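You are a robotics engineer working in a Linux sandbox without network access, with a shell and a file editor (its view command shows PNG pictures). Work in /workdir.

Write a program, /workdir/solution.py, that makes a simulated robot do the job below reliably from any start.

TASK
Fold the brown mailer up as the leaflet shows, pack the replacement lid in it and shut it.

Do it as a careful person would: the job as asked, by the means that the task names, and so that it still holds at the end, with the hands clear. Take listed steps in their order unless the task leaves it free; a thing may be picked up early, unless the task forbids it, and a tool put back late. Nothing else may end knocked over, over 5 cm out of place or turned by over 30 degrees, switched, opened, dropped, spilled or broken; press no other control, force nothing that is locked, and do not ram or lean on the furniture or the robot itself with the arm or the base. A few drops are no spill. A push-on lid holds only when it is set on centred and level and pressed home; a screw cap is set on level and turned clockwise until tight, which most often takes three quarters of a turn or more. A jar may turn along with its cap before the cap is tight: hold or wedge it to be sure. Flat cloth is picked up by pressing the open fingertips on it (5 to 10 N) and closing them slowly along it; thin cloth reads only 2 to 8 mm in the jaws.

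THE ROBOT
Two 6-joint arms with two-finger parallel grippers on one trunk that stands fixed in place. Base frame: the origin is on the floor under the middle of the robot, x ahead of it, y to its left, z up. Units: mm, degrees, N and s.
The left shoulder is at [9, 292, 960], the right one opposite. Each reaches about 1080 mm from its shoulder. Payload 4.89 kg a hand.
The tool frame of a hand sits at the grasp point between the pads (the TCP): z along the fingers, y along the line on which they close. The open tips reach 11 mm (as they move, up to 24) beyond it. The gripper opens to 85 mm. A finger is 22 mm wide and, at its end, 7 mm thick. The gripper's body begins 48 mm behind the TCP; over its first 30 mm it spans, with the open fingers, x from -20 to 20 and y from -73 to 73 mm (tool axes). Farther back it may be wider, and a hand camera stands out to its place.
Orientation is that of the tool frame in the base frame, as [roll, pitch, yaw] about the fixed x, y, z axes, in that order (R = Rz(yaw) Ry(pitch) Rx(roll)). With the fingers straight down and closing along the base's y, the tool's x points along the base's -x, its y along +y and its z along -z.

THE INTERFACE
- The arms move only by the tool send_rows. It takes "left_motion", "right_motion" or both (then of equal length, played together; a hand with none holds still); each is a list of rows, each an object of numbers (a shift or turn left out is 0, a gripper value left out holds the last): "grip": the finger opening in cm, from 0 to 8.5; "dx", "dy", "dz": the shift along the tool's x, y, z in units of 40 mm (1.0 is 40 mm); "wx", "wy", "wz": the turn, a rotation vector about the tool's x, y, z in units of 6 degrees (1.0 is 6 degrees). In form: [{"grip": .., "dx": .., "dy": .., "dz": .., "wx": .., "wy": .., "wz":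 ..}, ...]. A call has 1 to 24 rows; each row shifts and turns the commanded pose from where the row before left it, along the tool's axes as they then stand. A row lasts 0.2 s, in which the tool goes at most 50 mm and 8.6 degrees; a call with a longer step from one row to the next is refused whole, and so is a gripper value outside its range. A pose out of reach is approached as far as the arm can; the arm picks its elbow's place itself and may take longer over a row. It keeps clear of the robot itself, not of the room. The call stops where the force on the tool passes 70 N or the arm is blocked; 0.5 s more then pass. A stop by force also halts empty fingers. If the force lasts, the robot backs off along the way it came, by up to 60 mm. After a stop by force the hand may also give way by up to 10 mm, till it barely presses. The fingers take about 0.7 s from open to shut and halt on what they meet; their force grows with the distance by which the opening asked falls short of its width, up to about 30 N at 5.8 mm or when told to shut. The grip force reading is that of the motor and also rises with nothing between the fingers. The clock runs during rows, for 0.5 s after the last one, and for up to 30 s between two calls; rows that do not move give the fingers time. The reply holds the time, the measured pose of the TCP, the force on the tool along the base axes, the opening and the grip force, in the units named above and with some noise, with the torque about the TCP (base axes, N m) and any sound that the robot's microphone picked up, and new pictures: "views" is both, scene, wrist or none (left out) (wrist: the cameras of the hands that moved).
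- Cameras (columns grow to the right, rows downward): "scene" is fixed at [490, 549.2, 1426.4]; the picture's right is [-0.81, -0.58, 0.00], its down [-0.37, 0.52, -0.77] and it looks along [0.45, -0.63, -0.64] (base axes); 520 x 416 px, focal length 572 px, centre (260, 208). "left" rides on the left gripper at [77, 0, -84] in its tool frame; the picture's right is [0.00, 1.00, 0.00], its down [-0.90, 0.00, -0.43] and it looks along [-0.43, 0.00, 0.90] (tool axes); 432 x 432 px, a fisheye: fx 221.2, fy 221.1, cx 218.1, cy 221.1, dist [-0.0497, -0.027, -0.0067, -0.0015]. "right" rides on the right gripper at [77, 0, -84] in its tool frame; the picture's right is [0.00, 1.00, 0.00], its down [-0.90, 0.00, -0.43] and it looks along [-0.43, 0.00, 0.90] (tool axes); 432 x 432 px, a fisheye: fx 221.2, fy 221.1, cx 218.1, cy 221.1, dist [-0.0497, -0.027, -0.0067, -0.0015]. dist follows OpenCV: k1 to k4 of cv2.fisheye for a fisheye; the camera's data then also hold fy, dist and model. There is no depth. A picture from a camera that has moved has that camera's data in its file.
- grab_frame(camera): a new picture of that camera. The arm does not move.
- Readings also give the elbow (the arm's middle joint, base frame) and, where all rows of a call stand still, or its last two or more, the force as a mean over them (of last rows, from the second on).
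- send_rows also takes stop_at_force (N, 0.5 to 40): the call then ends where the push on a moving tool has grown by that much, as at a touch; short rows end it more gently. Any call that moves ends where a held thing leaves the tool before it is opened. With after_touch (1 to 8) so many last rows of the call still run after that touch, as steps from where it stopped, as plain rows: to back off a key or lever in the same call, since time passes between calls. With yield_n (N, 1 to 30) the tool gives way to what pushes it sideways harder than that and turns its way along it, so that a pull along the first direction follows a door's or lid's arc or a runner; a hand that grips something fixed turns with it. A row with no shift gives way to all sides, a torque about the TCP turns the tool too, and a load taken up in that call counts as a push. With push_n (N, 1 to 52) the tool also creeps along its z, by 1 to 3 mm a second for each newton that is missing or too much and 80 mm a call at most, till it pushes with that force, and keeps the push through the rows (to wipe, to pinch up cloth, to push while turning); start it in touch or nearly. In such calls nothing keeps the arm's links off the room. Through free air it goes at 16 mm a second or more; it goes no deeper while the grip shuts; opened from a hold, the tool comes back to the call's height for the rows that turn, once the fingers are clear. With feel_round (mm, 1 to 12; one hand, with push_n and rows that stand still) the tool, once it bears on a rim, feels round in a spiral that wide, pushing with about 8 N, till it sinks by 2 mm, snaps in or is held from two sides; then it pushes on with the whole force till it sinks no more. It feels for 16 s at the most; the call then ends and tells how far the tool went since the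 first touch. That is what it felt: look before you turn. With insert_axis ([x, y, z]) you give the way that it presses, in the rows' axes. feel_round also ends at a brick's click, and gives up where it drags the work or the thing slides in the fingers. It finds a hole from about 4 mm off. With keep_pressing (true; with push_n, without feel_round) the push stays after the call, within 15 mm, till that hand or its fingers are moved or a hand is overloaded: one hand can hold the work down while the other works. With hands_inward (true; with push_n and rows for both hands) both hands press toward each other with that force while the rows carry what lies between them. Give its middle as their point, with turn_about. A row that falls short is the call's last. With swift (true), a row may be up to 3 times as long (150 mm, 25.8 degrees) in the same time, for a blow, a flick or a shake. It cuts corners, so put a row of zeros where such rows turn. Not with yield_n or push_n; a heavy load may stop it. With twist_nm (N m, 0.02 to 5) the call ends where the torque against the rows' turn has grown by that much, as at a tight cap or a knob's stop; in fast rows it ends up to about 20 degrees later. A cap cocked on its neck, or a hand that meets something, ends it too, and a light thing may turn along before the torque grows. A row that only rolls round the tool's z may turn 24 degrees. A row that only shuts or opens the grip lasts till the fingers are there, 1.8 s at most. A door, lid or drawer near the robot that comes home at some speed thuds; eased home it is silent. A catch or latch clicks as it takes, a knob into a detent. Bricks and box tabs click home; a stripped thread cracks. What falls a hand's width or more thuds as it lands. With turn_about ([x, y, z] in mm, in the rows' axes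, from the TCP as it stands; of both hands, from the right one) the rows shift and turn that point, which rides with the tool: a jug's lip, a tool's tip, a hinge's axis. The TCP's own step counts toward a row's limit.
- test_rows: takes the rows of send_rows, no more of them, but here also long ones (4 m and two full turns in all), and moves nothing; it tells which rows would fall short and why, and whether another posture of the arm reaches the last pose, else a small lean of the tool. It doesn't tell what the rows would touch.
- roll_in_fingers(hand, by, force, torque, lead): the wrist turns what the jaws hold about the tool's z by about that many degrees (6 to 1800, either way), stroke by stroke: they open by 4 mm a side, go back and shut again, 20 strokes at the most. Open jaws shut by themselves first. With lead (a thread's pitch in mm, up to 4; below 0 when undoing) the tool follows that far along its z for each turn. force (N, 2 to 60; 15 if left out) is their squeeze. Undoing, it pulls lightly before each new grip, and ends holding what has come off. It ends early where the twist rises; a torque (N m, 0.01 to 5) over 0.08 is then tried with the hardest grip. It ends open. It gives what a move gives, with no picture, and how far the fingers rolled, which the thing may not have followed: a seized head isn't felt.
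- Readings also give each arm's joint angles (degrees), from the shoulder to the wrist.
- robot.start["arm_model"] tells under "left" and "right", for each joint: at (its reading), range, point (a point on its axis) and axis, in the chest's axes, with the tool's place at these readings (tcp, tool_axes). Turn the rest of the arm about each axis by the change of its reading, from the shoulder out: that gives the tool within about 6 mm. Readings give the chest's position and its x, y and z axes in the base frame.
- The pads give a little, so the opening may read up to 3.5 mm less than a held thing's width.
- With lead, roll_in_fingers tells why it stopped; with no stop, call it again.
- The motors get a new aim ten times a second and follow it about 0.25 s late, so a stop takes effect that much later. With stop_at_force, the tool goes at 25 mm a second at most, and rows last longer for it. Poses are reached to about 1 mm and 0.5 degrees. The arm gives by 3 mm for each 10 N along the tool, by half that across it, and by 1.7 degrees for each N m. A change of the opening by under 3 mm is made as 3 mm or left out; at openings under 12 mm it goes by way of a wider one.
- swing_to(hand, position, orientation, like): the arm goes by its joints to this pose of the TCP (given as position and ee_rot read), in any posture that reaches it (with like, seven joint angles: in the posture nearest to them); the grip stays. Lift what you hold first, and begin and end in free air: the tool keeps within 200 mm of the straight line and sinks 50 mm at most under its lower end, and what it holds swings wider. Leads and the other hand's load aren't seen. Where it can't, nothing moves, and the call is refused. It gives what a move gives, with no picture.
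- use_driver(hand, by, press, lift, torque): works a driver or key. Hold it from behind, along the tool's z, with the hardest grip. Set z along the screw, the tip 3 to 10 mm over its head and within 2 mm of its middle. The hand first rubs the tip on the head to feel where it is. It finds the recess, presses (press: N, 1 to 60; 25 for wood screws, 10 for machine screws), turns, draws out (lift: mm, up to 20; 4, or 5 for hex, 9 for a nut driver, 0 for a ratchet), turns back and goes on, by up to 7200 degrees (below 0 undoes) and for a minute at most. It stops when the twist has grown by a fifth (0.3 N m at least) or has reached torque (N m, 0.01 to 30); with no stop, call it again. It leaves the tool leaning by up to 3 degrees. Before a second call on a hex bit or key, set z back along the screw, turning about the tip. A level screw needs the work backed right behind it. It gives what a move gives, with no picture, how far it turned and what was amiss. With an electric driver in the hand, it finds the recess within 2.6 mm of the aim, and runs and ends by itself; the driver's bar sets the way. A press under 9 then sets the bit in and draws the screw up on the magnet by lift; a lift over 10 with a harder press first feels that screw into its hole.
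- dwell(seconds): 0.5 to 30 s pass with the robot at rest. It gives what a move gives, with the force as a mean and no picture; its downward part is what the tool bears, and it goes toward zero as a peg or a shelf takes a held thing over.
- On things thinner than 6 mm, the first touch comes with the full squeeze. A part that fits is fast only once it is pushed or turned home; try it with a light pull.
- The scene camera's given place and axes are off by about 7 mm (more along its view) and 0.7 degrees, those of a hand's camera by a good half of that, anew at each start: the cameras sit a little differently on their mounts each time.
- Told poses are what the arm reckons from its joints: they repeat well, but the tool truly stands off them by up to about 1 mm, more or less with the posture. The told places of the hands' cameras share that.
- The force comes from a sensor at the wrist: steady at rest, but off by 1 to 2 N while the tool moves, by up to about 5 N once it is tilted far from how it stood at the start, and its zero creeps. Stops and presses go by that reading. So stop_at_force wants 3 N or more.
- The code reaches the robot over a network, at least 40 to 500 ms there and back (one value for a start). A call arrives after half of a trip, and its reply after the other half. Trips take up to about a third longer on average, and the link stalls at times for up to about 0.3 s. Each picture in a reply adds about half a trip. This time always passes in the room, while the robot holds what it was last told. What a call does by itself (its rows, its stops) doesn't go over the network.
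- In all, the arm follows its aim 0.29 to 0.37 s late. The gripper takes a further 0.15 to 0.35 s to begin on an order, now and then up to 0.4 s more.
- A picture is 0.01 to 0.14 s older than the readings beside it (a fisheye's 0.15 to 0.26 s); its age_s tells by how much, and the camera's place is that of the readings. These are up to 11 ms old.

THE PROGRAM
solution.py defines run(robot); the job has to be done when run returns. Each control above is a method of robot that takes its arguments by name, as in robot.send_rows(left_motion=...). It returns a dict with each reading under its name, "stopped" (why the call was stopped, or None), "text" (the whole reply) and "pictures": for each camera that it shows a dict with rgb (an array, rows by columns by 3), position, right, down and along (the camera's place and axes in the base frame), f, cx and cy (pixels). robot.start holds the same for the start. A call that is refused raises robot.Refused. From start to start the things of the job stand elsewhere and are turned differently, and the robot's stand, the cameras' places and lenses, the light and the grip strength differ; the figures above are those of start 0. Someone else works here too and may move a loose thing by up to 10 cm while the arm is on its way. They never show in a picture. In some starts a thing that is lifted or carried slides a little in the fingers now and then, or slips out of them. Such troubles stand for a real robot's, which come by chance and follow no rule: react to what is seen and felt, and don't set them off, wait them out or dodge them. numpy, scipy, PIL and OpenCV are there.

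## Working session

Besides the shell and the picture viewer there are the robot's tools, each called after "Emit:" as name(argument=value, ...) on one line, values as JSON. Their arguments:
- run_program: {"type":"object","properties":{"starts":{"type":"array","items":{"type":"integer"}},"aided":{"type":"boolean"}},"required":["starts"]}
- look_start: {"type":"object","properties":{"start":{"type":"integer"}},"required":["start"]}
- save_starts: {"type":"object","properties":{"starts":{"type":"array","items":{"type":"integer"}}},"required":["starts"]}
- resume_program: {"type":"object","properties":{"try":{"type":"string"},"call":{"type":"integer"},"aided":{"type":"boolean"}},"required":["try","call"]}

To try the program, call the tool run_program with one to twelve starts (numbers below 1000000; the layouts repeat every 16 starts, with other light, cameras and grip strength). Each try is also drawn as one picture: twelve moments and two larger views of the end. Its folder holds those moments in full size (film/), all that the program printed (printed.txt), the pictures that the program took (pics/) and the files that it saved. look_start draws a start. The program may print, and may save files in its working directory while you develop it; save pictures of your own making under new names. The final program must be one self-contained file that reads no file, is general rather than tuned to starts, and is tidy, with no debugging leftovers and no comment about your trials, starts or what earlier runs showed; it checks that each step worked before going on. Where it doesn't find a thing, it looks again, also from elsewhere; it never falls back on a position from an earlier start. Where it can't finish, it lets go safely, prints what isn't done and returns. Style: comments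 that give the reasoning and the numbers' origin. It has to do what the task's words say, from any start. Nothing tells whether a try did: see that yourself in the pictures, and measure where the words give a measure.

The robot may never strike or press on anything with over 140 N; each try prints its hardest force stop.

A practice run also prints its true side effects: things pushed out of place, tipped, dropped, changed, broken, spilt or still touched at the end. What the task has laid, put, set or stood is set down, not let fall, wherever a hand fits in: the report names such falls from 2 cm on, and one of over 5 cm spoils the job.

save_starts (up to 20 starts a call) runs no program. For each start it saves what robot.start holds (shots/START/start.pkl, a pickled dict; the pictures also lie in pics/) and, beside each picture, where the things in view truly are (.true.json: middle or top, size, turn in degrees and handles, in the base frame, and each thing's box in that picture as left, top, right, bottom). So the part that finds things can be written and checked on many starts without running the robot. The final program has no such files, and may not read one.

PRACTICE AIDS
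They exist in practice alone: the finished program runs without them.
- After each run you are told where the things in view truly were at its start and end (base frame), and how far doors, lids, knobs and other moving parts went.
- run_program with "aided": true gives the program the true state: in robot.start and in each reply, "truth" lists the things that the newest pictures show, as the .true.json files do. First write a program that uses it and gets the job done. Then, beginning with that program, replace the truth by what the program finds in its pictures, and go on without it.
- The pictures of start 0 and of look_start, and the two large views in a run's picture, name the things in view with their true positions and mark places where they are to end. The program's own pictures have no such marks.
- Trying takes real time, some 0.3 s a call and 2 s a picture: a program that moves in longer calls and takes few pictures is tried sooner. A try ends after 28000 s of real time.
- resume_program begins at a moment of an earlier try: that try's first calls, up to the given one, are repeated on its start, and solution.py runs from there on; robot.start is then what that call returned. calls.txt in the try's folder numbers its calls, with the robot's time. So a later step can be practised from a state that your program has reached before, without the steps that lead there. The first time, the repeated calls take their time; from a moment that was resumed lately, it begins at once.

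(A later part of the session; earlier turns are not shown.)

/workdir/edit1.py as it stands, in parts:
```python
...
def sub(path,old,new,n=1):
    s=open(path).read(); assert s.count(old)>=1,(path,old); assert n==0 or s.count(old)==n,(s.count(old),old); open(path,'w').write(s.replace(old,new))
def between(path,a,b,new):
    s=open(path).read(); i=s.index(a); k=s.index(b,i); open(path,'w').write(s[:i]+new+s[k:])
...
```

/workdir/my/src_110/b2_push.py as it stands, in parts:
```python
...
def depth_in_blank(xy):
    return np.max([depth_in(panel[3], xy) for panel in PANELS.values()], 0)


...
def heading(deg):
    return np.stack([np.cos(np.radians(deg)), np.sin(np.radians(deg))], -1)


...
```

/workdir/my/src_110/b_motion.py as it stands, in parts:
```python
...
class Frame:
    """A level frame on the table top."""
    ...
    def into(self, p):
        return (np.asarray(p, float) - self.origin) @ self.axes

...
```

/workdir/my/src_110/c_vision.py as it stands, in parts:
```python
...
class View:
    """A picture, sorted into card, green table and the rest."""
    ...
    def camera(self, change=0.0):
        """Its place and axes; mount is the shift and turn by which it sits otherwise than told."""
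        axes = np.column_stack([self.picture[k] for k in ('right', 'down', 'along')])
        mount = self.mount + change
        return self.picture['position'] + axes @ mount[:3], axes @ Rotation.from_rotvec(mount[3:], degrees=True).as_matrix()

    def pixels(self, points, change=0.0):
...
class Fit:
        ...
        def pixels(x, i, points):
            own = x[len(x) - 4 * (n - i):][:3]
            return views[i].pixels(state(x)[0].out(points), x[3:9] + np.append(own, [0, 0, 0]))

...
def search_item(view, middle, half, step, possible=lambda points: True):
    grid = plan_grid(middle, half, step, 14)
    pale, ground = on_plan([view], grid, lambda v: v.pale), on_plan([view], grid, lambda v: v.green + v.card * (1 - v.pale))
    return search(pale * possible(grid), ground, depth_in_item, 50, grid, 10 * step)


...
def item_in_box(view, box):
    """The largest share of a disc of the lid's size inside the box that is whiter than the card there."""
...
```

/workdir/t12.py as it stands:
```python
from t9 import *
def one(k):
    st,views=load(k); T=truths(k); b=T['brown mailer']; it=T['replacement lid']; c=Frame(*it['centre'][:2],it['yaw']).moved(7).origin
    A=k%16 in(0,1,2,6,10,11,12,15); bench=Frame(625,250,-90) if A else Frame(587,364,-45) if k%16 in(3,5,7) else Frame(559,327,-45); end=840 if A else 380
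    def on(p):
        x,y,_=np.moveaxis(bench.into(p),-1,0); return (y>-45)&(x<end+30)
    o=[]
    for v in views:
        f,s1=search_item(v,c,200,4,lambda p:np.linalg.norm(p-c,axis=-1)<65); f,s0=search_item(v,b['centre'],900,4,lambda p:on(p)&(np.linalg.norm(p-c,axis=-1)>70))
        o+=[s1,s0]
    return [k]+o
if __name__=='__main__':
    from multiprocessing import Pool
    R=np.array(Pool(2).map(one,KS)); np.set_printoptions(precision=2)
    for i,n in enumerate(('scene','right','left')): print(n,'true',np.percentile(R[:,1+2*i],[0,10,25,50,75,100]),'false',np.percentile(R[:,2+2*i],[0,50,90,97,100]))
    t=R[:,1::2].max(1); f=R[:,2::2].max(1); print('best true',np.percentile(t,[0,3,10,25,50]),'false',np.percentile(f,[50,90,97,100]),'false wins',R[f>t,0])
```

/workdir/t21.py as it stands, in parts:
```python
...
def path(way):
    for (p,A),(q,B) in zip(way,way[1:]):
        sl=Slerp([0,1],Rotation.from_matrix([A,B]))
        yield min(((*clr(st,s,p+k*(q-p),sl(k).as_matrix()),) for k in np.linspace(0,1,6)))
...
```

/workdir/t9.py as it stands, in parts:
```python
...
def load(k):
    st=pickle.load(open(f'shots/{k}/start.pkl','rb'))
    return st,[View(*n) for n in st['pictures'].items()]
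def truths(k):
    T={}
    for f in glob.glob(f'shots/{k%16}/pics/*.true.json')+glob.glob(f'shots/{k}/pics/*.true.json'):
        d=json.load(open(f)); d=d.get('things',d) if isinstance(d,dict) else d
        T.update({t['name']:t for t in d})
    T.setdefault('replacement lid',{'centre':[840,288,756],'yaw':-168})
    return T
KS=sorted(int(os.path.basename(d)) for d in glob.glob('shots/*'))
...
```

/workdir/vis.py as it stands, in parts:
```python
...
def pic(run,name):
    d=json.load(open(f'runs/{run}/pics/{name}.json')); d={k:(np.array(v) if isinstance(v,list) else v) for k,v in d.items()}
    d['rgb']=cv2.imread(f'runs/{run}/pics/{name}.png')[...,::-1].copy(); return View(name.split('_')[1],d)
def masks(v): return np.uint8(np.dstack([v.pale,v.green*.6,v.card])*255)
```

View /workdir/my/a.png

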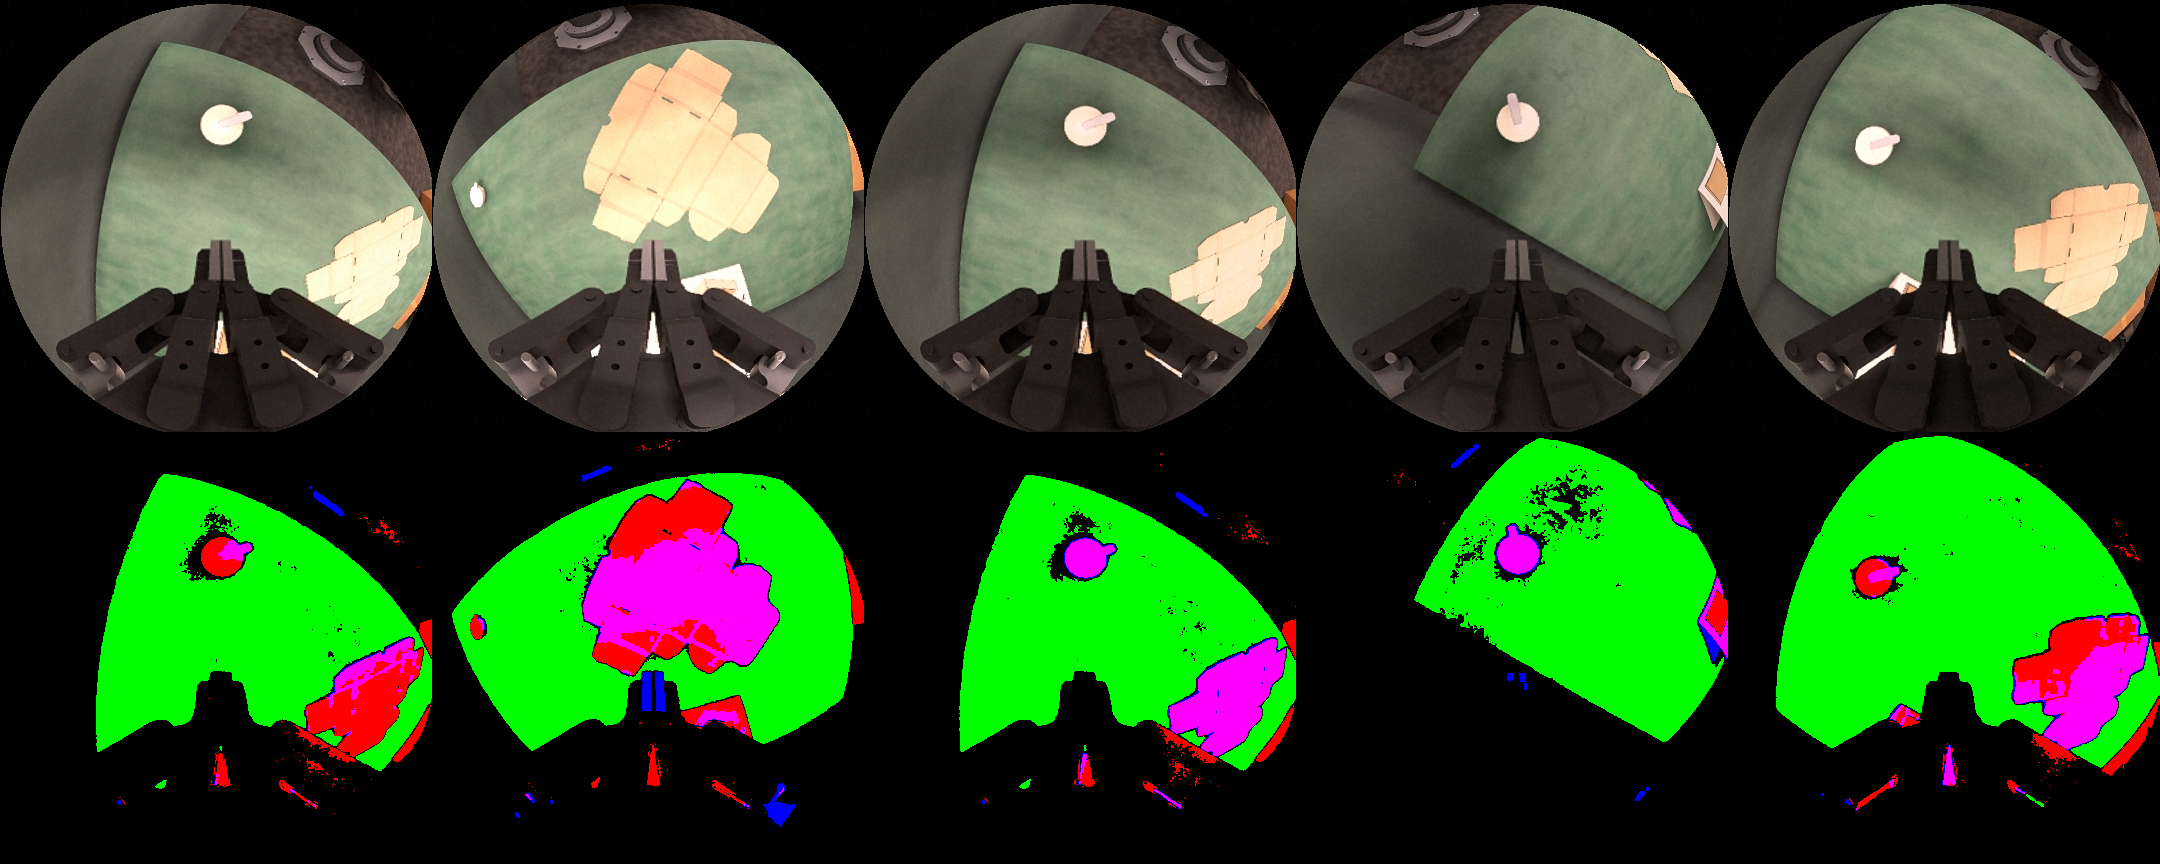

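```bash
cd /workdir && cat t9.py | head -30; ls runs | awk -F_ '{print $1}' | uniq -c | tail -45 | tr '\n' ' '; cat > t30.py <<'E'
from vis import *
for n,(u,v_) in (('026_left',(215,130)),('086_left',(215,130)),('090_left',(222,128)),('114_left',(143,152)),('077_left',(240,170))):
    v=pic('110_start263',n); im=v.picture['rgb'].astype(float)
    print(n,im[v_-3:v_+4,u-3:u+4].mean((0,1)),np.median(im[v.green>0],0))
E
python3 t30.py; ls runs/110_start262/pics | grep true | head -3;  ls runs/094_start250/pics | head -12; cat runs/110_start262/pics/005_left.json | head -c 700
```

```text
from dev import *
import json,os
def load(k):
    st=pickle.load(open(f'shots/{k}/start.pkl','rb'))
    return st,[View(*n) for n in st['pictures'].items()]
def truths(k):
    T={}
    for f in glob.glob(f'shots/{k%16}/pics/*.true.json')+glob.glob(f'shots/{k}/pics/*.true.json'):
        d=json.load(open(f)); d=d.get('things',d) if isinstance(d,dict) else d
        T.update({t['name']:t for t in d})
    T.setdefault('replacement lid',{'centre':[840,288,756],'yaw':-168})
    return T
KS=sorted(int(os.path.basename(d)) for d in glob.glob('shots/*'))
def one(k):
    st,views=load(k); T=truths(k); b=T['brown mailer']; tb=Frame(*b['centre'][:2],b['yaw'])
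    box,score=search_blank(views,(500,0),1100); edge=table_edge(views,box.out([*MIDDLE,0]))
    A=k%16 in(0,1,2,6,10,11,12,15); yaw=-90 if A else -45; depth=640 if k%16 in(3,5,7) else 590
    return k,score,np.linalg.norm(box.origin-tb.origin),wrap(box.yaw-tb.yaw),edge and wrap(edge.yaw-yaw),edge and (edge.origin@edge.axes[:,1]-depth)
if __name__=='__main__':
    from multiprocessing import Pool
    R=Pool(2).map(one,KS)
    for r in R:
        if r[1]<1.0 or r[2]>25 or abs(r[3])>6 or r[4] is None or abs(r[4])>1.5 or abs(r[5])>20: print(r[0],*['%.2f'%v if v is not None else v for v in r[1:]])
    print(len(R),'min score',min(r[1] for r in R))
      1 062       1 063       2 064       6 065       1 066       1 067       1 068       1 069       4 070       1 071       1 072       6 073       1 074       6 075       4 080       8 081       1 082       1 083       1 084       1 085       1 086       1 087       1 088       1 089       1 090       1 091       1 092       1 093       8 094       1 095       1 096       1 097       1 098       1 099       1 100       1 101       1 102       1 103       1 104       1 105       1 106       1 107       1 108       1 109       8 110 026_left [254.4 254.2 243.6] [140. 155. 126.]
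086_left [254.8 239.  226.1] [129. 142. 116.]
090_left [254.1 225.5 210.1] [113. 126. 101.]
114_left [254.1 249.1 233.2] [122. 137. 109.]
077_left [254.4 238.5 186.4] [143. 161. 130.]
000_left.json
000_left.png
000_right.json
000_right.png
000_scene.json
000_scene.png
005_left.json
005_left.png
009_left.json
009_left.png
016_left.json
016_left.pngcat: runs/110_start262/pics/005_left.json: No such file or directory
```

```bash
cd /workdir && cat > t31.py <<'E'
from t9 import *
def one(k):
    st,views=load(k); T=truths(k); b=T['brown mailer']; tb=Frame(*b['centre'][:2],b['yaw'])
    g=np.mgrid[-300:301:8,-200:360:8].reshape(2,-1).T.astype(float); d=depth_in_blank(g)
    out=[]
    for v in views:
        def col(sel):
            P=tb.out(np.column_stack([g[sel],0*g[sel,0]])); c=v.at(v.rgb,v.pixels(P)[None])[0]; return c[c[:,1]>60]
        t=col((d<-20)&(d>-70)); t=t[t[:,1]**2>1.15*t[:,0]*t[:,2]]; t=t[t[:,1]>t[:,0]]; c=col(d>15); c=c[c[:,0]>=c[:,1]]
        if len(t)>100: out.append([k,('scene','left','right').index(v.name),*np.median(t,0),*(np.median(c,0) if len(c)>50 else [np.nan]*3)])
    return out
if __name__=='__main__':
    from multiprocessing import Pool
    R=np.array(sum(Pool(2).map(one,KS),[])); np.set_printoptions(precision=3); q=[0,1,5,25,50,75,95,99,100]
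    for c in range(3):
        r=R[R[:,1]==c]; print(c,len(r))
        for n,x in (('G',r[:,3]),('G/R',r[:,3]/r[:,2]),('G/B',r[:,3]/r[:,4]),('e',r[:,3]/np.sqrt(r[:,2]*r[:,4])),('card G/R',r[:,6]/r[:,5]),('card e',r[:,6]/np.sqrt(r[:,5]*r[:,7]))): print('  ',n,np.nanpercentile(x,q))
    print(R[np.argsort(R[:,3]/R[:,2])[:8]].round())
    print(R[np.argsort(R[:,3]/R[:,4])[:8]].round())
E
python3 t31.py
```

```text
0 96
   G [ 81.17   84.757  94.049 101.822 108.757 115.065 129.463 139.282 150.358]
   G/R [1.184 1.19  1.234 1.289 1.321 1.351 1.411 1.448 1.51 ]
   G/B [1.101 1.104 1.115 1.187 1.223 1.25  1.294 1.333 1.37 ]
   e [1.199 1.214 1.23  1.252 1.268 1.282 1.304 1.322 1.333]
   card G/R [0.768 0.779 0.791 0.822 0.841 0.858 0.887 0.898 0.936]
   card e [1.006 1.011 1.018 1.03  1.041 1.053 1.069 1.08  1.083]
1 96
   G [132.533 135.727 143.96  160.535 175.532 197.723 229.009 250.097 254.812]
   G/R [1.13  1.137 1.203 1.242 1.287 1.308 1.365 1.39  1.417]
   G/B [1.089 1.094 1.117 1.163 1.188 1.218 1.269 1.303 1.346]
   e [1.133 1.167 1.197 1.224 1.234 1.249 1.271 1.274 1.278]
   card G/R [0.819 0.855 0.891 0.942 0.986 0.998 0.999 1.    1.   ]
   card e [0.971 0.982 0.999 1.018 1.049 1.072 1.095 1.113 1.114]
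2 96
   G [146.902 149.81  161.173 182.785 201.311 220.989 239.89  254.616 254.72 ]
   G/R [1.131 1.138 1.16  1.221 1.255 1.305 1.341 1.367 1.421]
   G/B [1.045 1.081 1.1   1.158 1.183 1.216 1.263 1.287 1.287]
   e [1.119 1.135 1.184 1.211 1.223 1.235 1.252 1.26  1.293]
   card G/R [0.866 0.894 0.923 0.971 0.996 0.999 1.    1.    1.   ]
   card e [0.984 0.984 0.995 0.999 1.005 1.038 1.066 1.08  1.092]
[[  8.   1. 124. 140. 104. 254. 208. 149.]
 [129.   2. 195. 221. 172. 254. 245. 235.]
 [143.   1. 224. 255. 212. 255. 254. 254.]
 [154.   2. 215. 245. 216.  nan  nan  nan]
 [154.   1. 199. 229. 205.  91.  81.  59.]
 [150.   2. 221. 255. 225. 255. 254. 254.]
 [ 12.   2. 192. 222. 182. 254. 244. 241.]
 [163.   2. 175. 203. 160. 255. 244. 235.]]
[[103.   2. 196. 235. 225.  nan  nan  nan]
 [157.   2. 143. 193. 178.  nan  nan  nan]
 [165.   2. 147. 192. 177. 255. 254. 252.]
 [138.   1. 174. 230. 211. 255. 255. 255.]
 [116.   2. 129. 167. 153. 237. 234. 221.]
 [116.   1. 126. 168. 153. 255. 247. 217.]
 [101.   2. 150. 199. 181. 255. 255. 254.]
 [157.   1. 100. 139. 127. 228. 211. 182.]]
```

```bash
cd /workdir && cat > t32.py <<'E'
# colour robustness: item close-ups, box fits and the in-box test under synthetic casts
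from vis import *
import os
CASTS=[(1,1,1),(1.1,1,.91),(.91,1,1.1),(1.25,1.25,1.25),(1.32,1.2,1.1),(.75,.75,.75)]
def cast(name,p,c,mount=np.zeros(6)):
    rgb=p['rgb'].astype(float); out=np.clip(rgb*c,0,255)
    return View(name,{**p,'rgb':np.uint8(out)},mount)
def one(r):
    run=os.path.basename(r); close=[]
    for f in sorted(glob.glob(r+'/pics/*t.json')):
        d=json.load(open(f))
        if abs(d['position'][2]-1080)<3: close.append(pic(run,os.path.basename(f)[:-5]))
    close=close[:2]+close[-2:]
    if '263' in run: close=[pic(run,n) for n in('026_left','086_left','090_left','114_left')]
    D=pickle.load(open(r+'/data.pkl','rb')) if os.path.exists(r+'/data.pkl') else []
    out=[]
    for c in CASTS:
        sc=[search_item(cast(v.name,v.picture,c),v.camera()[0],240,3)[1] for v in close]; ms=[];inb=[];emp=[]
        for i,d in enumerate(D):
            known={**d['known'],**d['aims']}; vs=[cast(n,p,c,d['mounts'][n]) for n,p in d['views']]; b=Frame(*d['box']) if d['box'] else Frame(*d['prior'])
            if i%4==2 or i==len(D)-1: ms.append(Fit(vs,Frame(*d['prior']),{n:a for n,(a,t) in known.items()},{n:t/2 for n,(a,t) in known.items()}).match)
            if 40<known.get('flap',[0])[0]<60:
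                (emp if 'flap' in d['aims'] or np.linalg.norm(b.into(d['item']['centre'])[:2])>60 else inb).append(min(item_in_box(v,b) for v in vs))
        out.append([min(sc),min(ms,default=np.nan),min(inb,default=np.nan),max(emp,default=np.nan)])
    return run,out
if __name__=='__main__':
    from multiprocessing import Pool
    R=Pool(2).map(one,[r for g in sys.argv[1:] for r in sorted(glob.glob('runs/'+g))]); A=np.array([o for _,o in R]); np.set_printoptions(precision=2,linewidth=220)
    for j,n in enumerate(('item','match','in box','empty')):
        print(n)
        for i,c in enumerate(CASTS):
            x=A[:,i,j]*(-1 if j==3 else 1); o=np.argsort(x)[:5]; print('  ',c,'median %.2f'%np.nanmedian(A[:,i,j]),' '.join('%s:%.2f'%(R[k][0][-3:],A[k,i,j]) for k in o))
E
time OMP_NUM_THREADS=1 python3 t32.py '094_*' '110_*'
```

```text
item
   (1, 1, 1) median 1.86 263:0.54 253:1.72 254:1.75 260:1.76 261:1.78
   (1.1, 1, 0.91) median 1.52 257:0.48 259:0.59 263:0.83 258:0.84 250:0.89
   (0.91, 1, 1.1) median 1.86 263:0.55 254:1.69 255:1.73 253:1.73 260:1.78
   (1.25, 1.25, 1.25) median 1.82 263:0.47 254:1.05 256:1.08 258:1.70 253:1.72
   (1.32, 1.2, 1.1) median 1.09 257:0.39 258:0.63 259:0.66 263:0.74 260:0.80
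   (0.75, 0.75, 0.75) median 1.86 263:1.00 248:1.72 253:1.72 254:1.72 260:1.75
match
   (1, 1, 1) median 0.85 255:0.79 259:0.82 250:0.83 257:0.84 258:0.84
   (1.1, 1, 0.91) median 0.85 255:0.79 250:0.82 256:0.83 258:0.83 257:0.83
   (0.91, 1, 1.1) median 0.84 259:0.70 257:0.73 256:0.74 255:0.79 250:0.82
   (1.25, 1.25, 1.25) median 0.85 255:0.78 250:0.81 256:0.83 257:0.83 258:0.84
   (1.32, 1.2, 1.1) median 0.84 259:0.76 255:0.80 257:0.80 250:0.81 258:0.82
   (0.75, 0.75, 0.75) median 0.83 259:0.62 257:0.65 256:0.73 255:0.79 252:0.82
in box
   (1, 1, 1) median 1.00 248:1.00 249:1.00 250:1.00 251:1.00 252:1.00
   (1.1, 1, 0.91) median 1.00 257:0.00 259:0.12 258:0.84 260:0.98 250:1.00
   (0.91, 1, 1.1) median 1.00 248:1.00 249:1.00 250:1.00 251:1.00 252:1.00
   (1.25, 1.25, 1.25) median 1.00 259:1.00 248:1.00 249:1.00 250:1.00 251:1.00
   (1.32, 1.2, 1.1) median 1.00 250:0.00 257:0.00 259:0.02 258:0.09 260:0.32
   (0.75, 0.75, 0.75) median 1.00 248:1.00 249:1.00 250:1.00 251:1.00 252:1.00
empty
   (1, 1, 1) median 0.00 248:0.00 249:0.00 250:0.00 251:0.00 252:0.00
   (1.1, 1, 0.91) median 0.00 259:0.20 248:0.00 249:0.00 250:0.00 251:0.00
   (0.91, 1, 1.1) median 0.00 248:0.00 249:0.00 250:0.00 251:0.00 252:0.00
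   (1.25, 1.25, 1.25) median 0.00 259:1.00 257:0.65 248:0.00 249:0.00 250:0.00
   (1.32, 1.2, 1.1) median 0.00 257:0.00 248:0.00 249:0.00 250:0.00 251:0.00
   (0.75, 0.75, 0.75) median 0.00 248:0.00 249:0.00 250:0.00 251:0.00 252:0.00
real	3m20.465s
user	6m8.093s
sys	0m1.855s
```

```bash
cd /workdir && cat > t30.py <<'E'
from vis import *
rows=[]
for r in ('110_start257','110_start259'):
    D=pickle.load(open(f'runs/{r}/data.pkl','rb')); ims=[]
    for d in D:
        known={**d['known'],**d['aims']}
        if 40<known.get('flap',[0])[0]<60 and len(ims)<4: ims+=[p['rgb'][:300] for n,p in d['views']]
    rows.append(np.hstack(ims))
cv2.imwrite('my/a.png',np.vstack(rows)[...,::-1])
E
python3 t30.py
```

```text
(no output)
```

View /workdir/my/a.png

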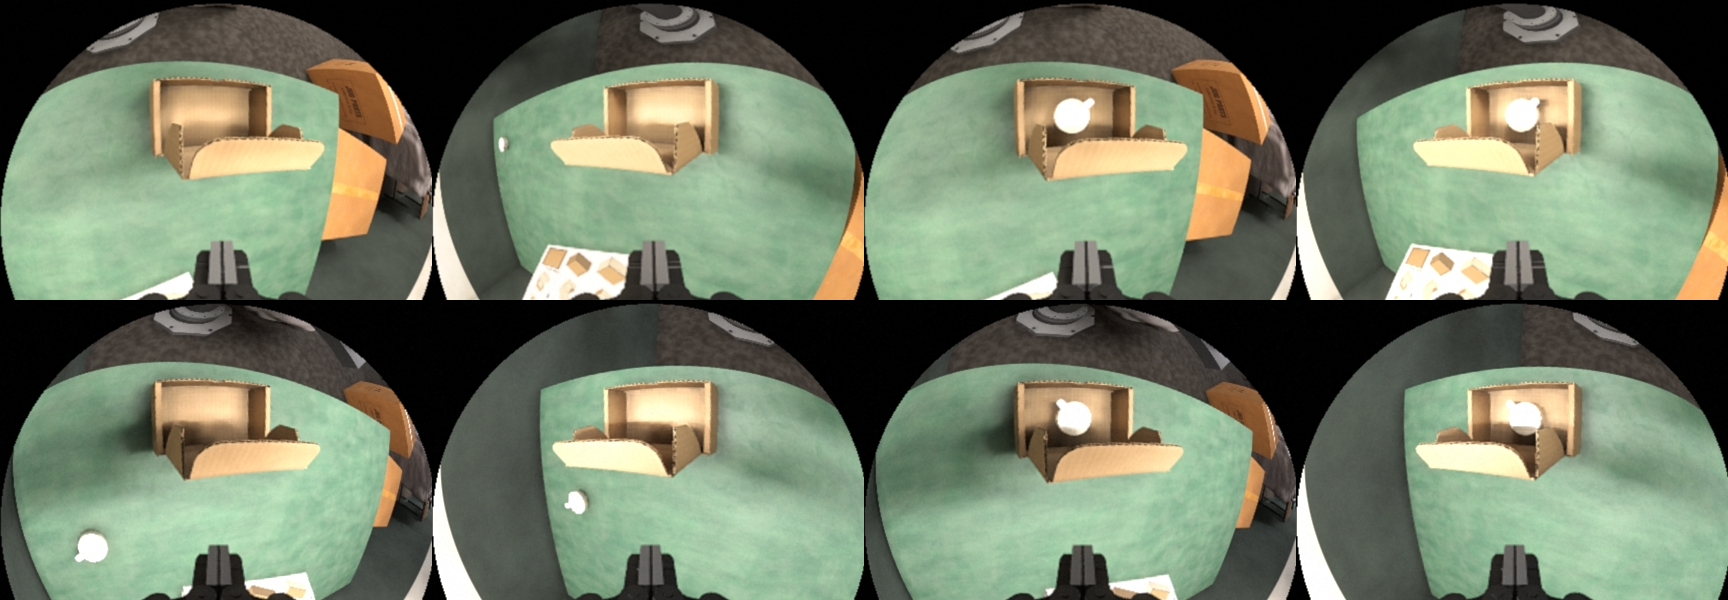

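```bash
cd /workdir && cat edit1.py && cat > e.py <<'E'
from edit1 import *
between(V,"        # Colours are taken relative to the table's","        self.dark =","""        # Colours are taken relative to the table's, which cancels the camera's gain and cast.  A warm or cold cast
        # trades red for blue, so the table is picked out by how far green stands above their mean (by 12 to 22 %).
        vivid = G - (R + B) / 2
        table = (vivid > 0.07 * G) & (G > 1.02 * R) & (G > 70)
        if table.sum() > 2000:  # the wall is greenish too, but a third as vivid
            table &= vivid > 0.55 * np.percentile(vivid[table], 97)
        R0, G0, B0 = (np.median(c[table]) for c in (R, G, B)) if table.sum() > 1000 else (125, 160, 133)
        r, g, b, vivid = R / R0, G / G0, B / B0, vivid / (G0 - (R0 + B0) / 2)
        glare = (R > 0.95 * G) & (R > 205)  # overexposed card or plastic, whose red has run into the limit
        self.card = ((r > 1.3 * g) & (b < 0.69 * r) & (R > 35) | glare).astype(np.float32)
        self.green = ((r < 1.17 * g) & (b < 1.2 * g) & (g > 0.5) & (vivid > 0.4) & ~glare).astype(np.float32)
        self.solid_green = cv2.morphologyEx(self.green, cv2.MORPH_OPEN, np.ones((7, 7)))  # without specks of grain
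        pale = (((r > 1.17 * g) | glare) & (b > 0.7 * r) & (g > 0.75)).astype(np.float32)
        self.pale = cv2.morphologyEx(pale, cv2.MORPH_OPEN, np.ones((3, 3)))  # without the seam where card meets green
""")
E
python3 e.py; sed -n 5,28p src/c_vision.py
```

```text
import re
def sub(path,old,new,n=1):
    s=open(path).read(); assert s.count(old)>=1,(path,old); assert n==0 or s.count(old)==n,(s.count(old),old); open(path,'w').write(s.replace(old,new))
def between(path,a,b,new):
    s=open(path).read(); i=s.index(a); k=s.index(b,i); open(path,'w').write(s[:i]+new+s[k:])
V,J='src/c_vision.py','src/d_job.py'
class View:
    """A picture, sorted into card, green table and the rest."""

    def __init__(self, name, picture, mount=np.zeros(6)):
        self.name, self.picture, self.mount = name, picture, mount
        self.rgb = picture['rgb'].astype(np.float32)
        R, G, B = cv2.GaussianBlur(self.rgb, (0, 0), 0.6).transpose(2, 0, 1) + 1
        # Colours are taken relative to the table's, which cancels the camera's gain and cast.  A warm or cold cast
        # trades red for blue, so the table is picked out by how far green stands above their mean (by 12 to 22 %).
        vivid = G - (R + B) / 2
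        table = (vivid > 0.07 * G) & (G > 1.02 * R) & (G > 70)
        if table.sum() > 2000:  # the wall is greenish too, but a third as vivid
            table &= vivid > 0.55 * np.percentile(vivid[table], 97)
        R0, G0, B0 = (np.median(c[table]) for c in (R, G, B)) if table.sum() > 1000 else (125, 160, 133)
        r, g, b, vivid = R / R0, G / G0, B / B0, vivid / (G0 - (R0 + B0) / 2)
        glare = (R > 0.95 * G) & (R > 205)  # overexposed card or plastic, whose red has run into the limit
        self.card = ((r > 1.3 * g) & (b < 0.69 * r) & (R > 35) | glare).astype(np.float32)
        self.green = ((r < 1.17 * g) & (b < 1.2 * g) & (g > 0.5) & (vivid > 0.4) & ~glare).astype(np.float32)
        self.solid_green = cv2.morphologyEx(self.green, cv2.MORPH_OPEN, np.ones((7, 7)))  # without specks of grain
        pale = (((r > 1.17 * g) | glare) & (b > 0.7 * r) & (g > 0.75)).astype(np.float32)
        self.pale = cv2.morphologyEx(pale, cv2.MORPH_OPEN, np.ones((3, 3)))  # without the seam where card meets green
        self.dark = (g < 0.5).astype(np.float32)

    def camera(self, change=0.0):
```

```bash
cd /workdir && cat > e.py <<'E'
from edit1 import *
sub(V,"        glare = (R > 0.95 * G) & (R > 205)  # overexposed card or plastic, whose red has run into the limit\n",
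"        glare = (R > 205) & (R > G * (0.7 + 0.3 * R0 / G0))  # overexposed card or plastic: green has caught up with red\n")
sub(V,"pale = (((r > 1.17 * g) | glare) & (b > 0.7 * r) & (g > 0.75)).astype(np.float32)","pale = ((r > 1.17 * g) & (b > 0.7 * r) & (g > 0.75) | glare & (B > 0.82 * R)).astype(np.float32)")
E
python3 e.py; export OMP_NUM_THREADS=1; time python3 t32.py '094_*' '110_*'; python3 t9.py; python3 t12.py
```

```text
item
   (1, 1, 1) median 1.86 253:1.72 254:1.77 260:1.78 261:1.79 248:1.81
   (1.1, 1, 0.91) median 1.80 263:0.52 256:1.55 254:1.56 259:1.69 253:1.73
   (0.91, 1, 1.1) median 1.86 263:0.55 254:1.03 253:1.73 260:1.78 261:1.78
   (1.25, 1.25, 1.25) median 1.83 254:1.04 256:1.15 255:1.47 253:1.72 258:1.72
   (1.32, 1.2, 1.1) median 1.77 254:0.98 256:1.12 263:1.22 250:1.37 258:1.40
   (0.75, 0.75, 0.75) median 1.86 263:0.55 248:1.71 253:1.72 254:1.74 260:1.77
match
   (1, 1, 1) median 0.85 255:0.79 259:0.83 250:0.83 256:0.84 258:0.84
   (1.1, 1, 0.91) median 0.85 255:0.80 250:0.82 256:0.84 258:0.84 257:0.84
   (0.91, 1, 1.1) median 0.85 256:0.74 257:0.76 259:0.78 255:0.80 250:0.82
   (1.25, 1.25, 1.25) median 0.85 255:0.78 250:0.82 256:0.83 258:0.83 257:0.83
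   (1.32, 1.2, 1.1) median 0.83 255:0.80 259:0.80 257:0.80 250:0.81 260:0.83
   (0.75, 0.75, 0.75) median 0.83 259:0.62 257:0.65 256:0.74 255:0.80 252:0.82
in box
   (1, 1, 1) median 1.00 248:1.00 249:1.00 250:1.00 251:1.00 252:1.00
   (1.1, 1, 0.91) median 1.00 259:0.99 248:1.00 249:1.00 250:1.00 251:1.00
   (0.91, 1, 1.1) median 1.00 248:1.00 249:1.00 250:1.00 251:1.00 252:1.00
   (1.25, 1.25, 1.25) median 1.00 259:1.00 248:1.00 249:1.00 250:1.00 251:1.00
   (1.32, 1.2, 1.1) median 1.00 259:0.99 260:0.99 248:1.00 249:1.00 250:1.00
   (0.75, 0.75, 0.75) median 1.00 248:1.00 249:1.00 250:1.00 251:1.00 252:1.00
empty
   (1, 1, 1) median 0.00 248:0.00 249:0.00 250:0.00 251:0.00 252:0.00
   (1.1, 1, 0.91) median 0.00 259:0.08 248:0.00 249:0.00 250:0.00 251:0.00
   (0.91, 1, 1.1) median 0.00 259:0.02 248:0.00 249:0.00 250:0.00 251:0.00
   (1.25, 1.25, 1.25) median 0.00 259:1.00 257:0.65 248:0.00 249:0.00 250:0.00
   (1.32, 1.2, 1.1) median 0.00 259:0.38 257:0.14 248:0.00 249:0.00 250:0.00
   (0.75, 0.75, 0.75) median 0.00 248:0.00 249:0.00 250:0.00 251:0.00 252:0.00
96 min score 1.1801655
scene true [0.36 0.62 1.32 1.52 1.7  1.91] false [0.6  0.82 0.96 1.01 1.05]
right true [0.51 0.67 1.2  1.69 1.77 1.94] false [0.58 0.88 1.   1.09 1.25]
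left true [0.44 0.69 1.15 1.44 1.59 1.85] false [0.63 0.85 1.02 1.1  1.18]
best true [0.58 1.25 1.4  1.59 1.72] false [0.95 1.06 1.11 1.25] false wins [  4. 119.]
real	3m12.421s
user	5m57.569s
sys	0m1.285s
```

```bash
cd /workdir && cat > t30.py <<'E'
from t32 import *
ims=[]
for run in ('094_start254','110_start256','094_start255'):
    close=[]
    for f in sorted(glob.glob(f'runs/{run}/pics/*t.json')):
        d=json.load(open(f))
        if abs(d['position'][2]-1080)<3: close.append(pic(run,os.path.basename(f)[:-5]))
    close=close[:2]+close[-2:]; c=CASTS[3]
    v=min(close,key=lambda v:search_item(cast(v.name,v.picture,c),v.camera()[0],240,3)[1]); w=cast(v.name,v.picture,c)
    print(np.median(v.rgb[v.green>0],0),np.percentile(v.rgb[v.green>0],95,0))
    ims.append(np.hstack([v.picture['rgb'],masks(v),w.picture['rgb'],masks(w)])[:280])
cv2.imwrite('my/a.png',np.vstack(ims)[...,::-1])
E
python3 t30.py
```

```text
[110. 145. 127.] [136. 168. 153.]
[173. 221. 187.] [200. 239. 212.]
[ 95. 138. 123.] [134. 181. 167.]
```

View /workdir/my/a.png

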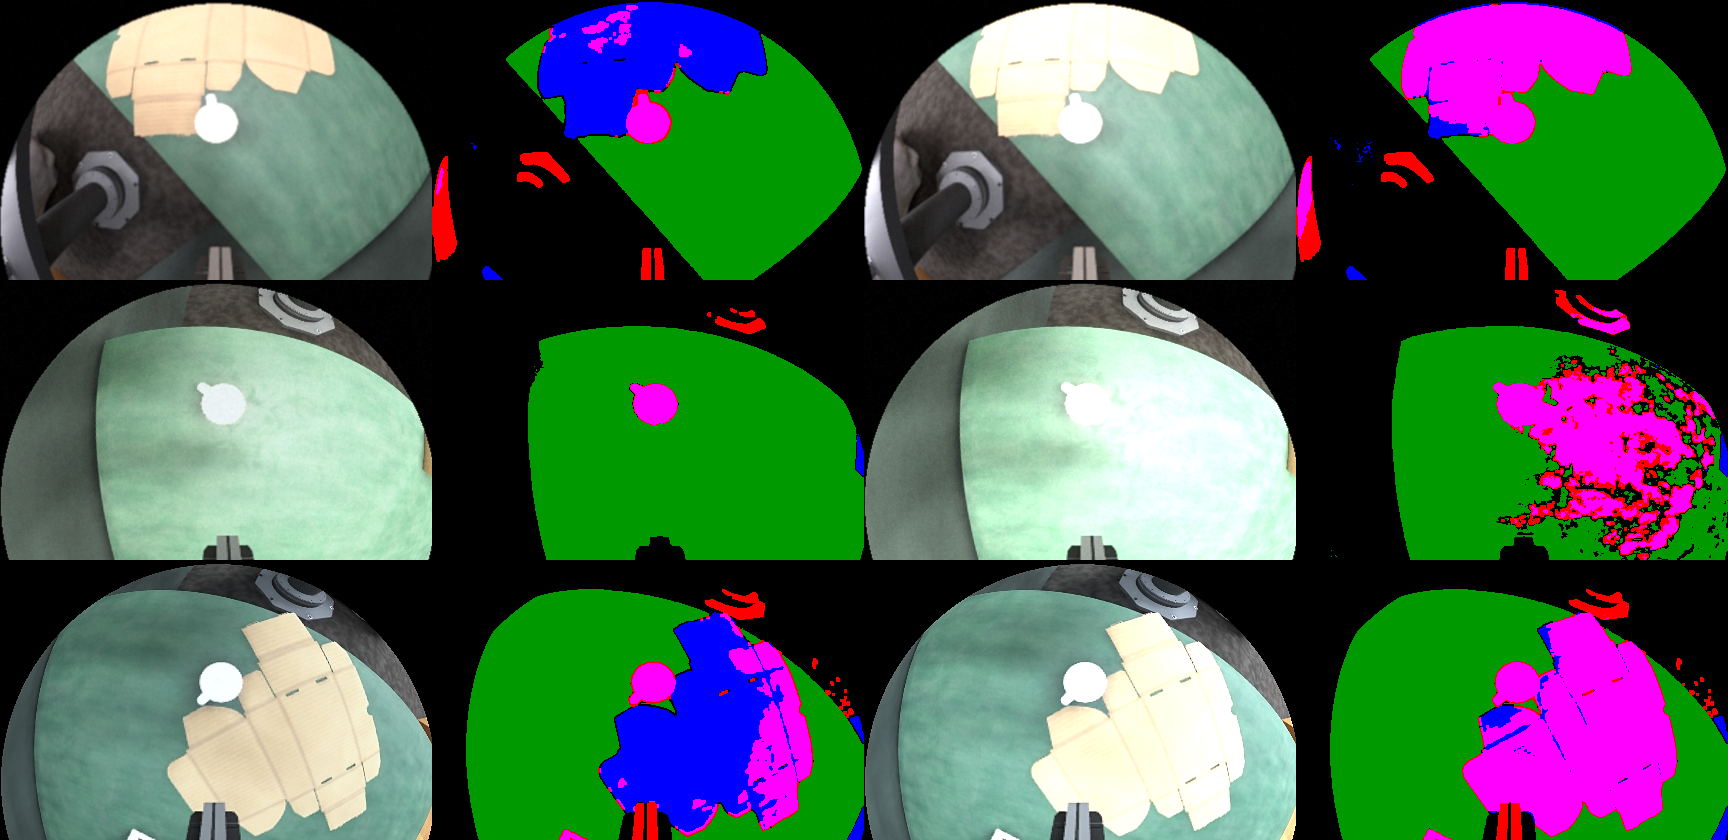

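```bash
cd /workdir && cat > t30.py <<'E'
from t32 import *
for r in sorted(glob.glob('runs/07[035]_*')+glob.glob('runs/08[01]_*')+glob.glob('runs/094_*')+glob.glob('runs/110_*')):
    run=os.path.basename(r); o=[]
    for f in sorted(glob.glob(r+'/pics/*t.json'),key=lambda f:int(os.path.basename(f).split('_')[0])):
        d=json.load(open(f))
        if abs(d['position'][2]-1080)<3:
            v=pic(run,os.path.basename(f)[:-5]); it,sc=search_item(v,v.camera()[0],240,4)
            P=it.out(np.column_stack([50*heading(np.arange(0,360,5.)),np.zeros(72)])); c=v.at(v.rgb,v.pixels(P)[None])[0]; c=c[c[:,1]>c[:,0]+5]
            o.append((np.percentile(c[:,0],80) if len(c) else 0,sc,v.name[0]))
    if o: print(run,'maxR %d'%max(o)[0],max(o)[2],'min score %.2f'%min(x[1] for x in o),len(o))
E
python3 t30.py | sort -k3 -n | tail -16
```

```text
094_start250 maxR 158 r min score 1.86 6
110_start262 maxR 158 r min score 1.92 8
081_start242 maxR 161 r min score 1.87 6
070_start24 maxR 166 l min score 1.85 4
094_start252 maxR 168 r min score 1.73 6
073_start22 maxR 174 r min score 1.91 2
110_start257 maxR 174 r min score 1.73 6
081_start241 maxR 175 r min score 1.75 8
075_start16 maxR 178 r min score 1.89 6
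070_start26 maxR 181 r min score 1.85 2
081_start240 maxR 183 r min score 1.82 6
110_start258 maxR 184 r min score 1.87 6
080_start202 maxR 186 r min score 1.85 6
080_start209 maxR 188 r min score 0.69 7
110_start256 maxR 194 r min score 1.91 6
081_start246 maxR 208 r min score 1.93 6
```

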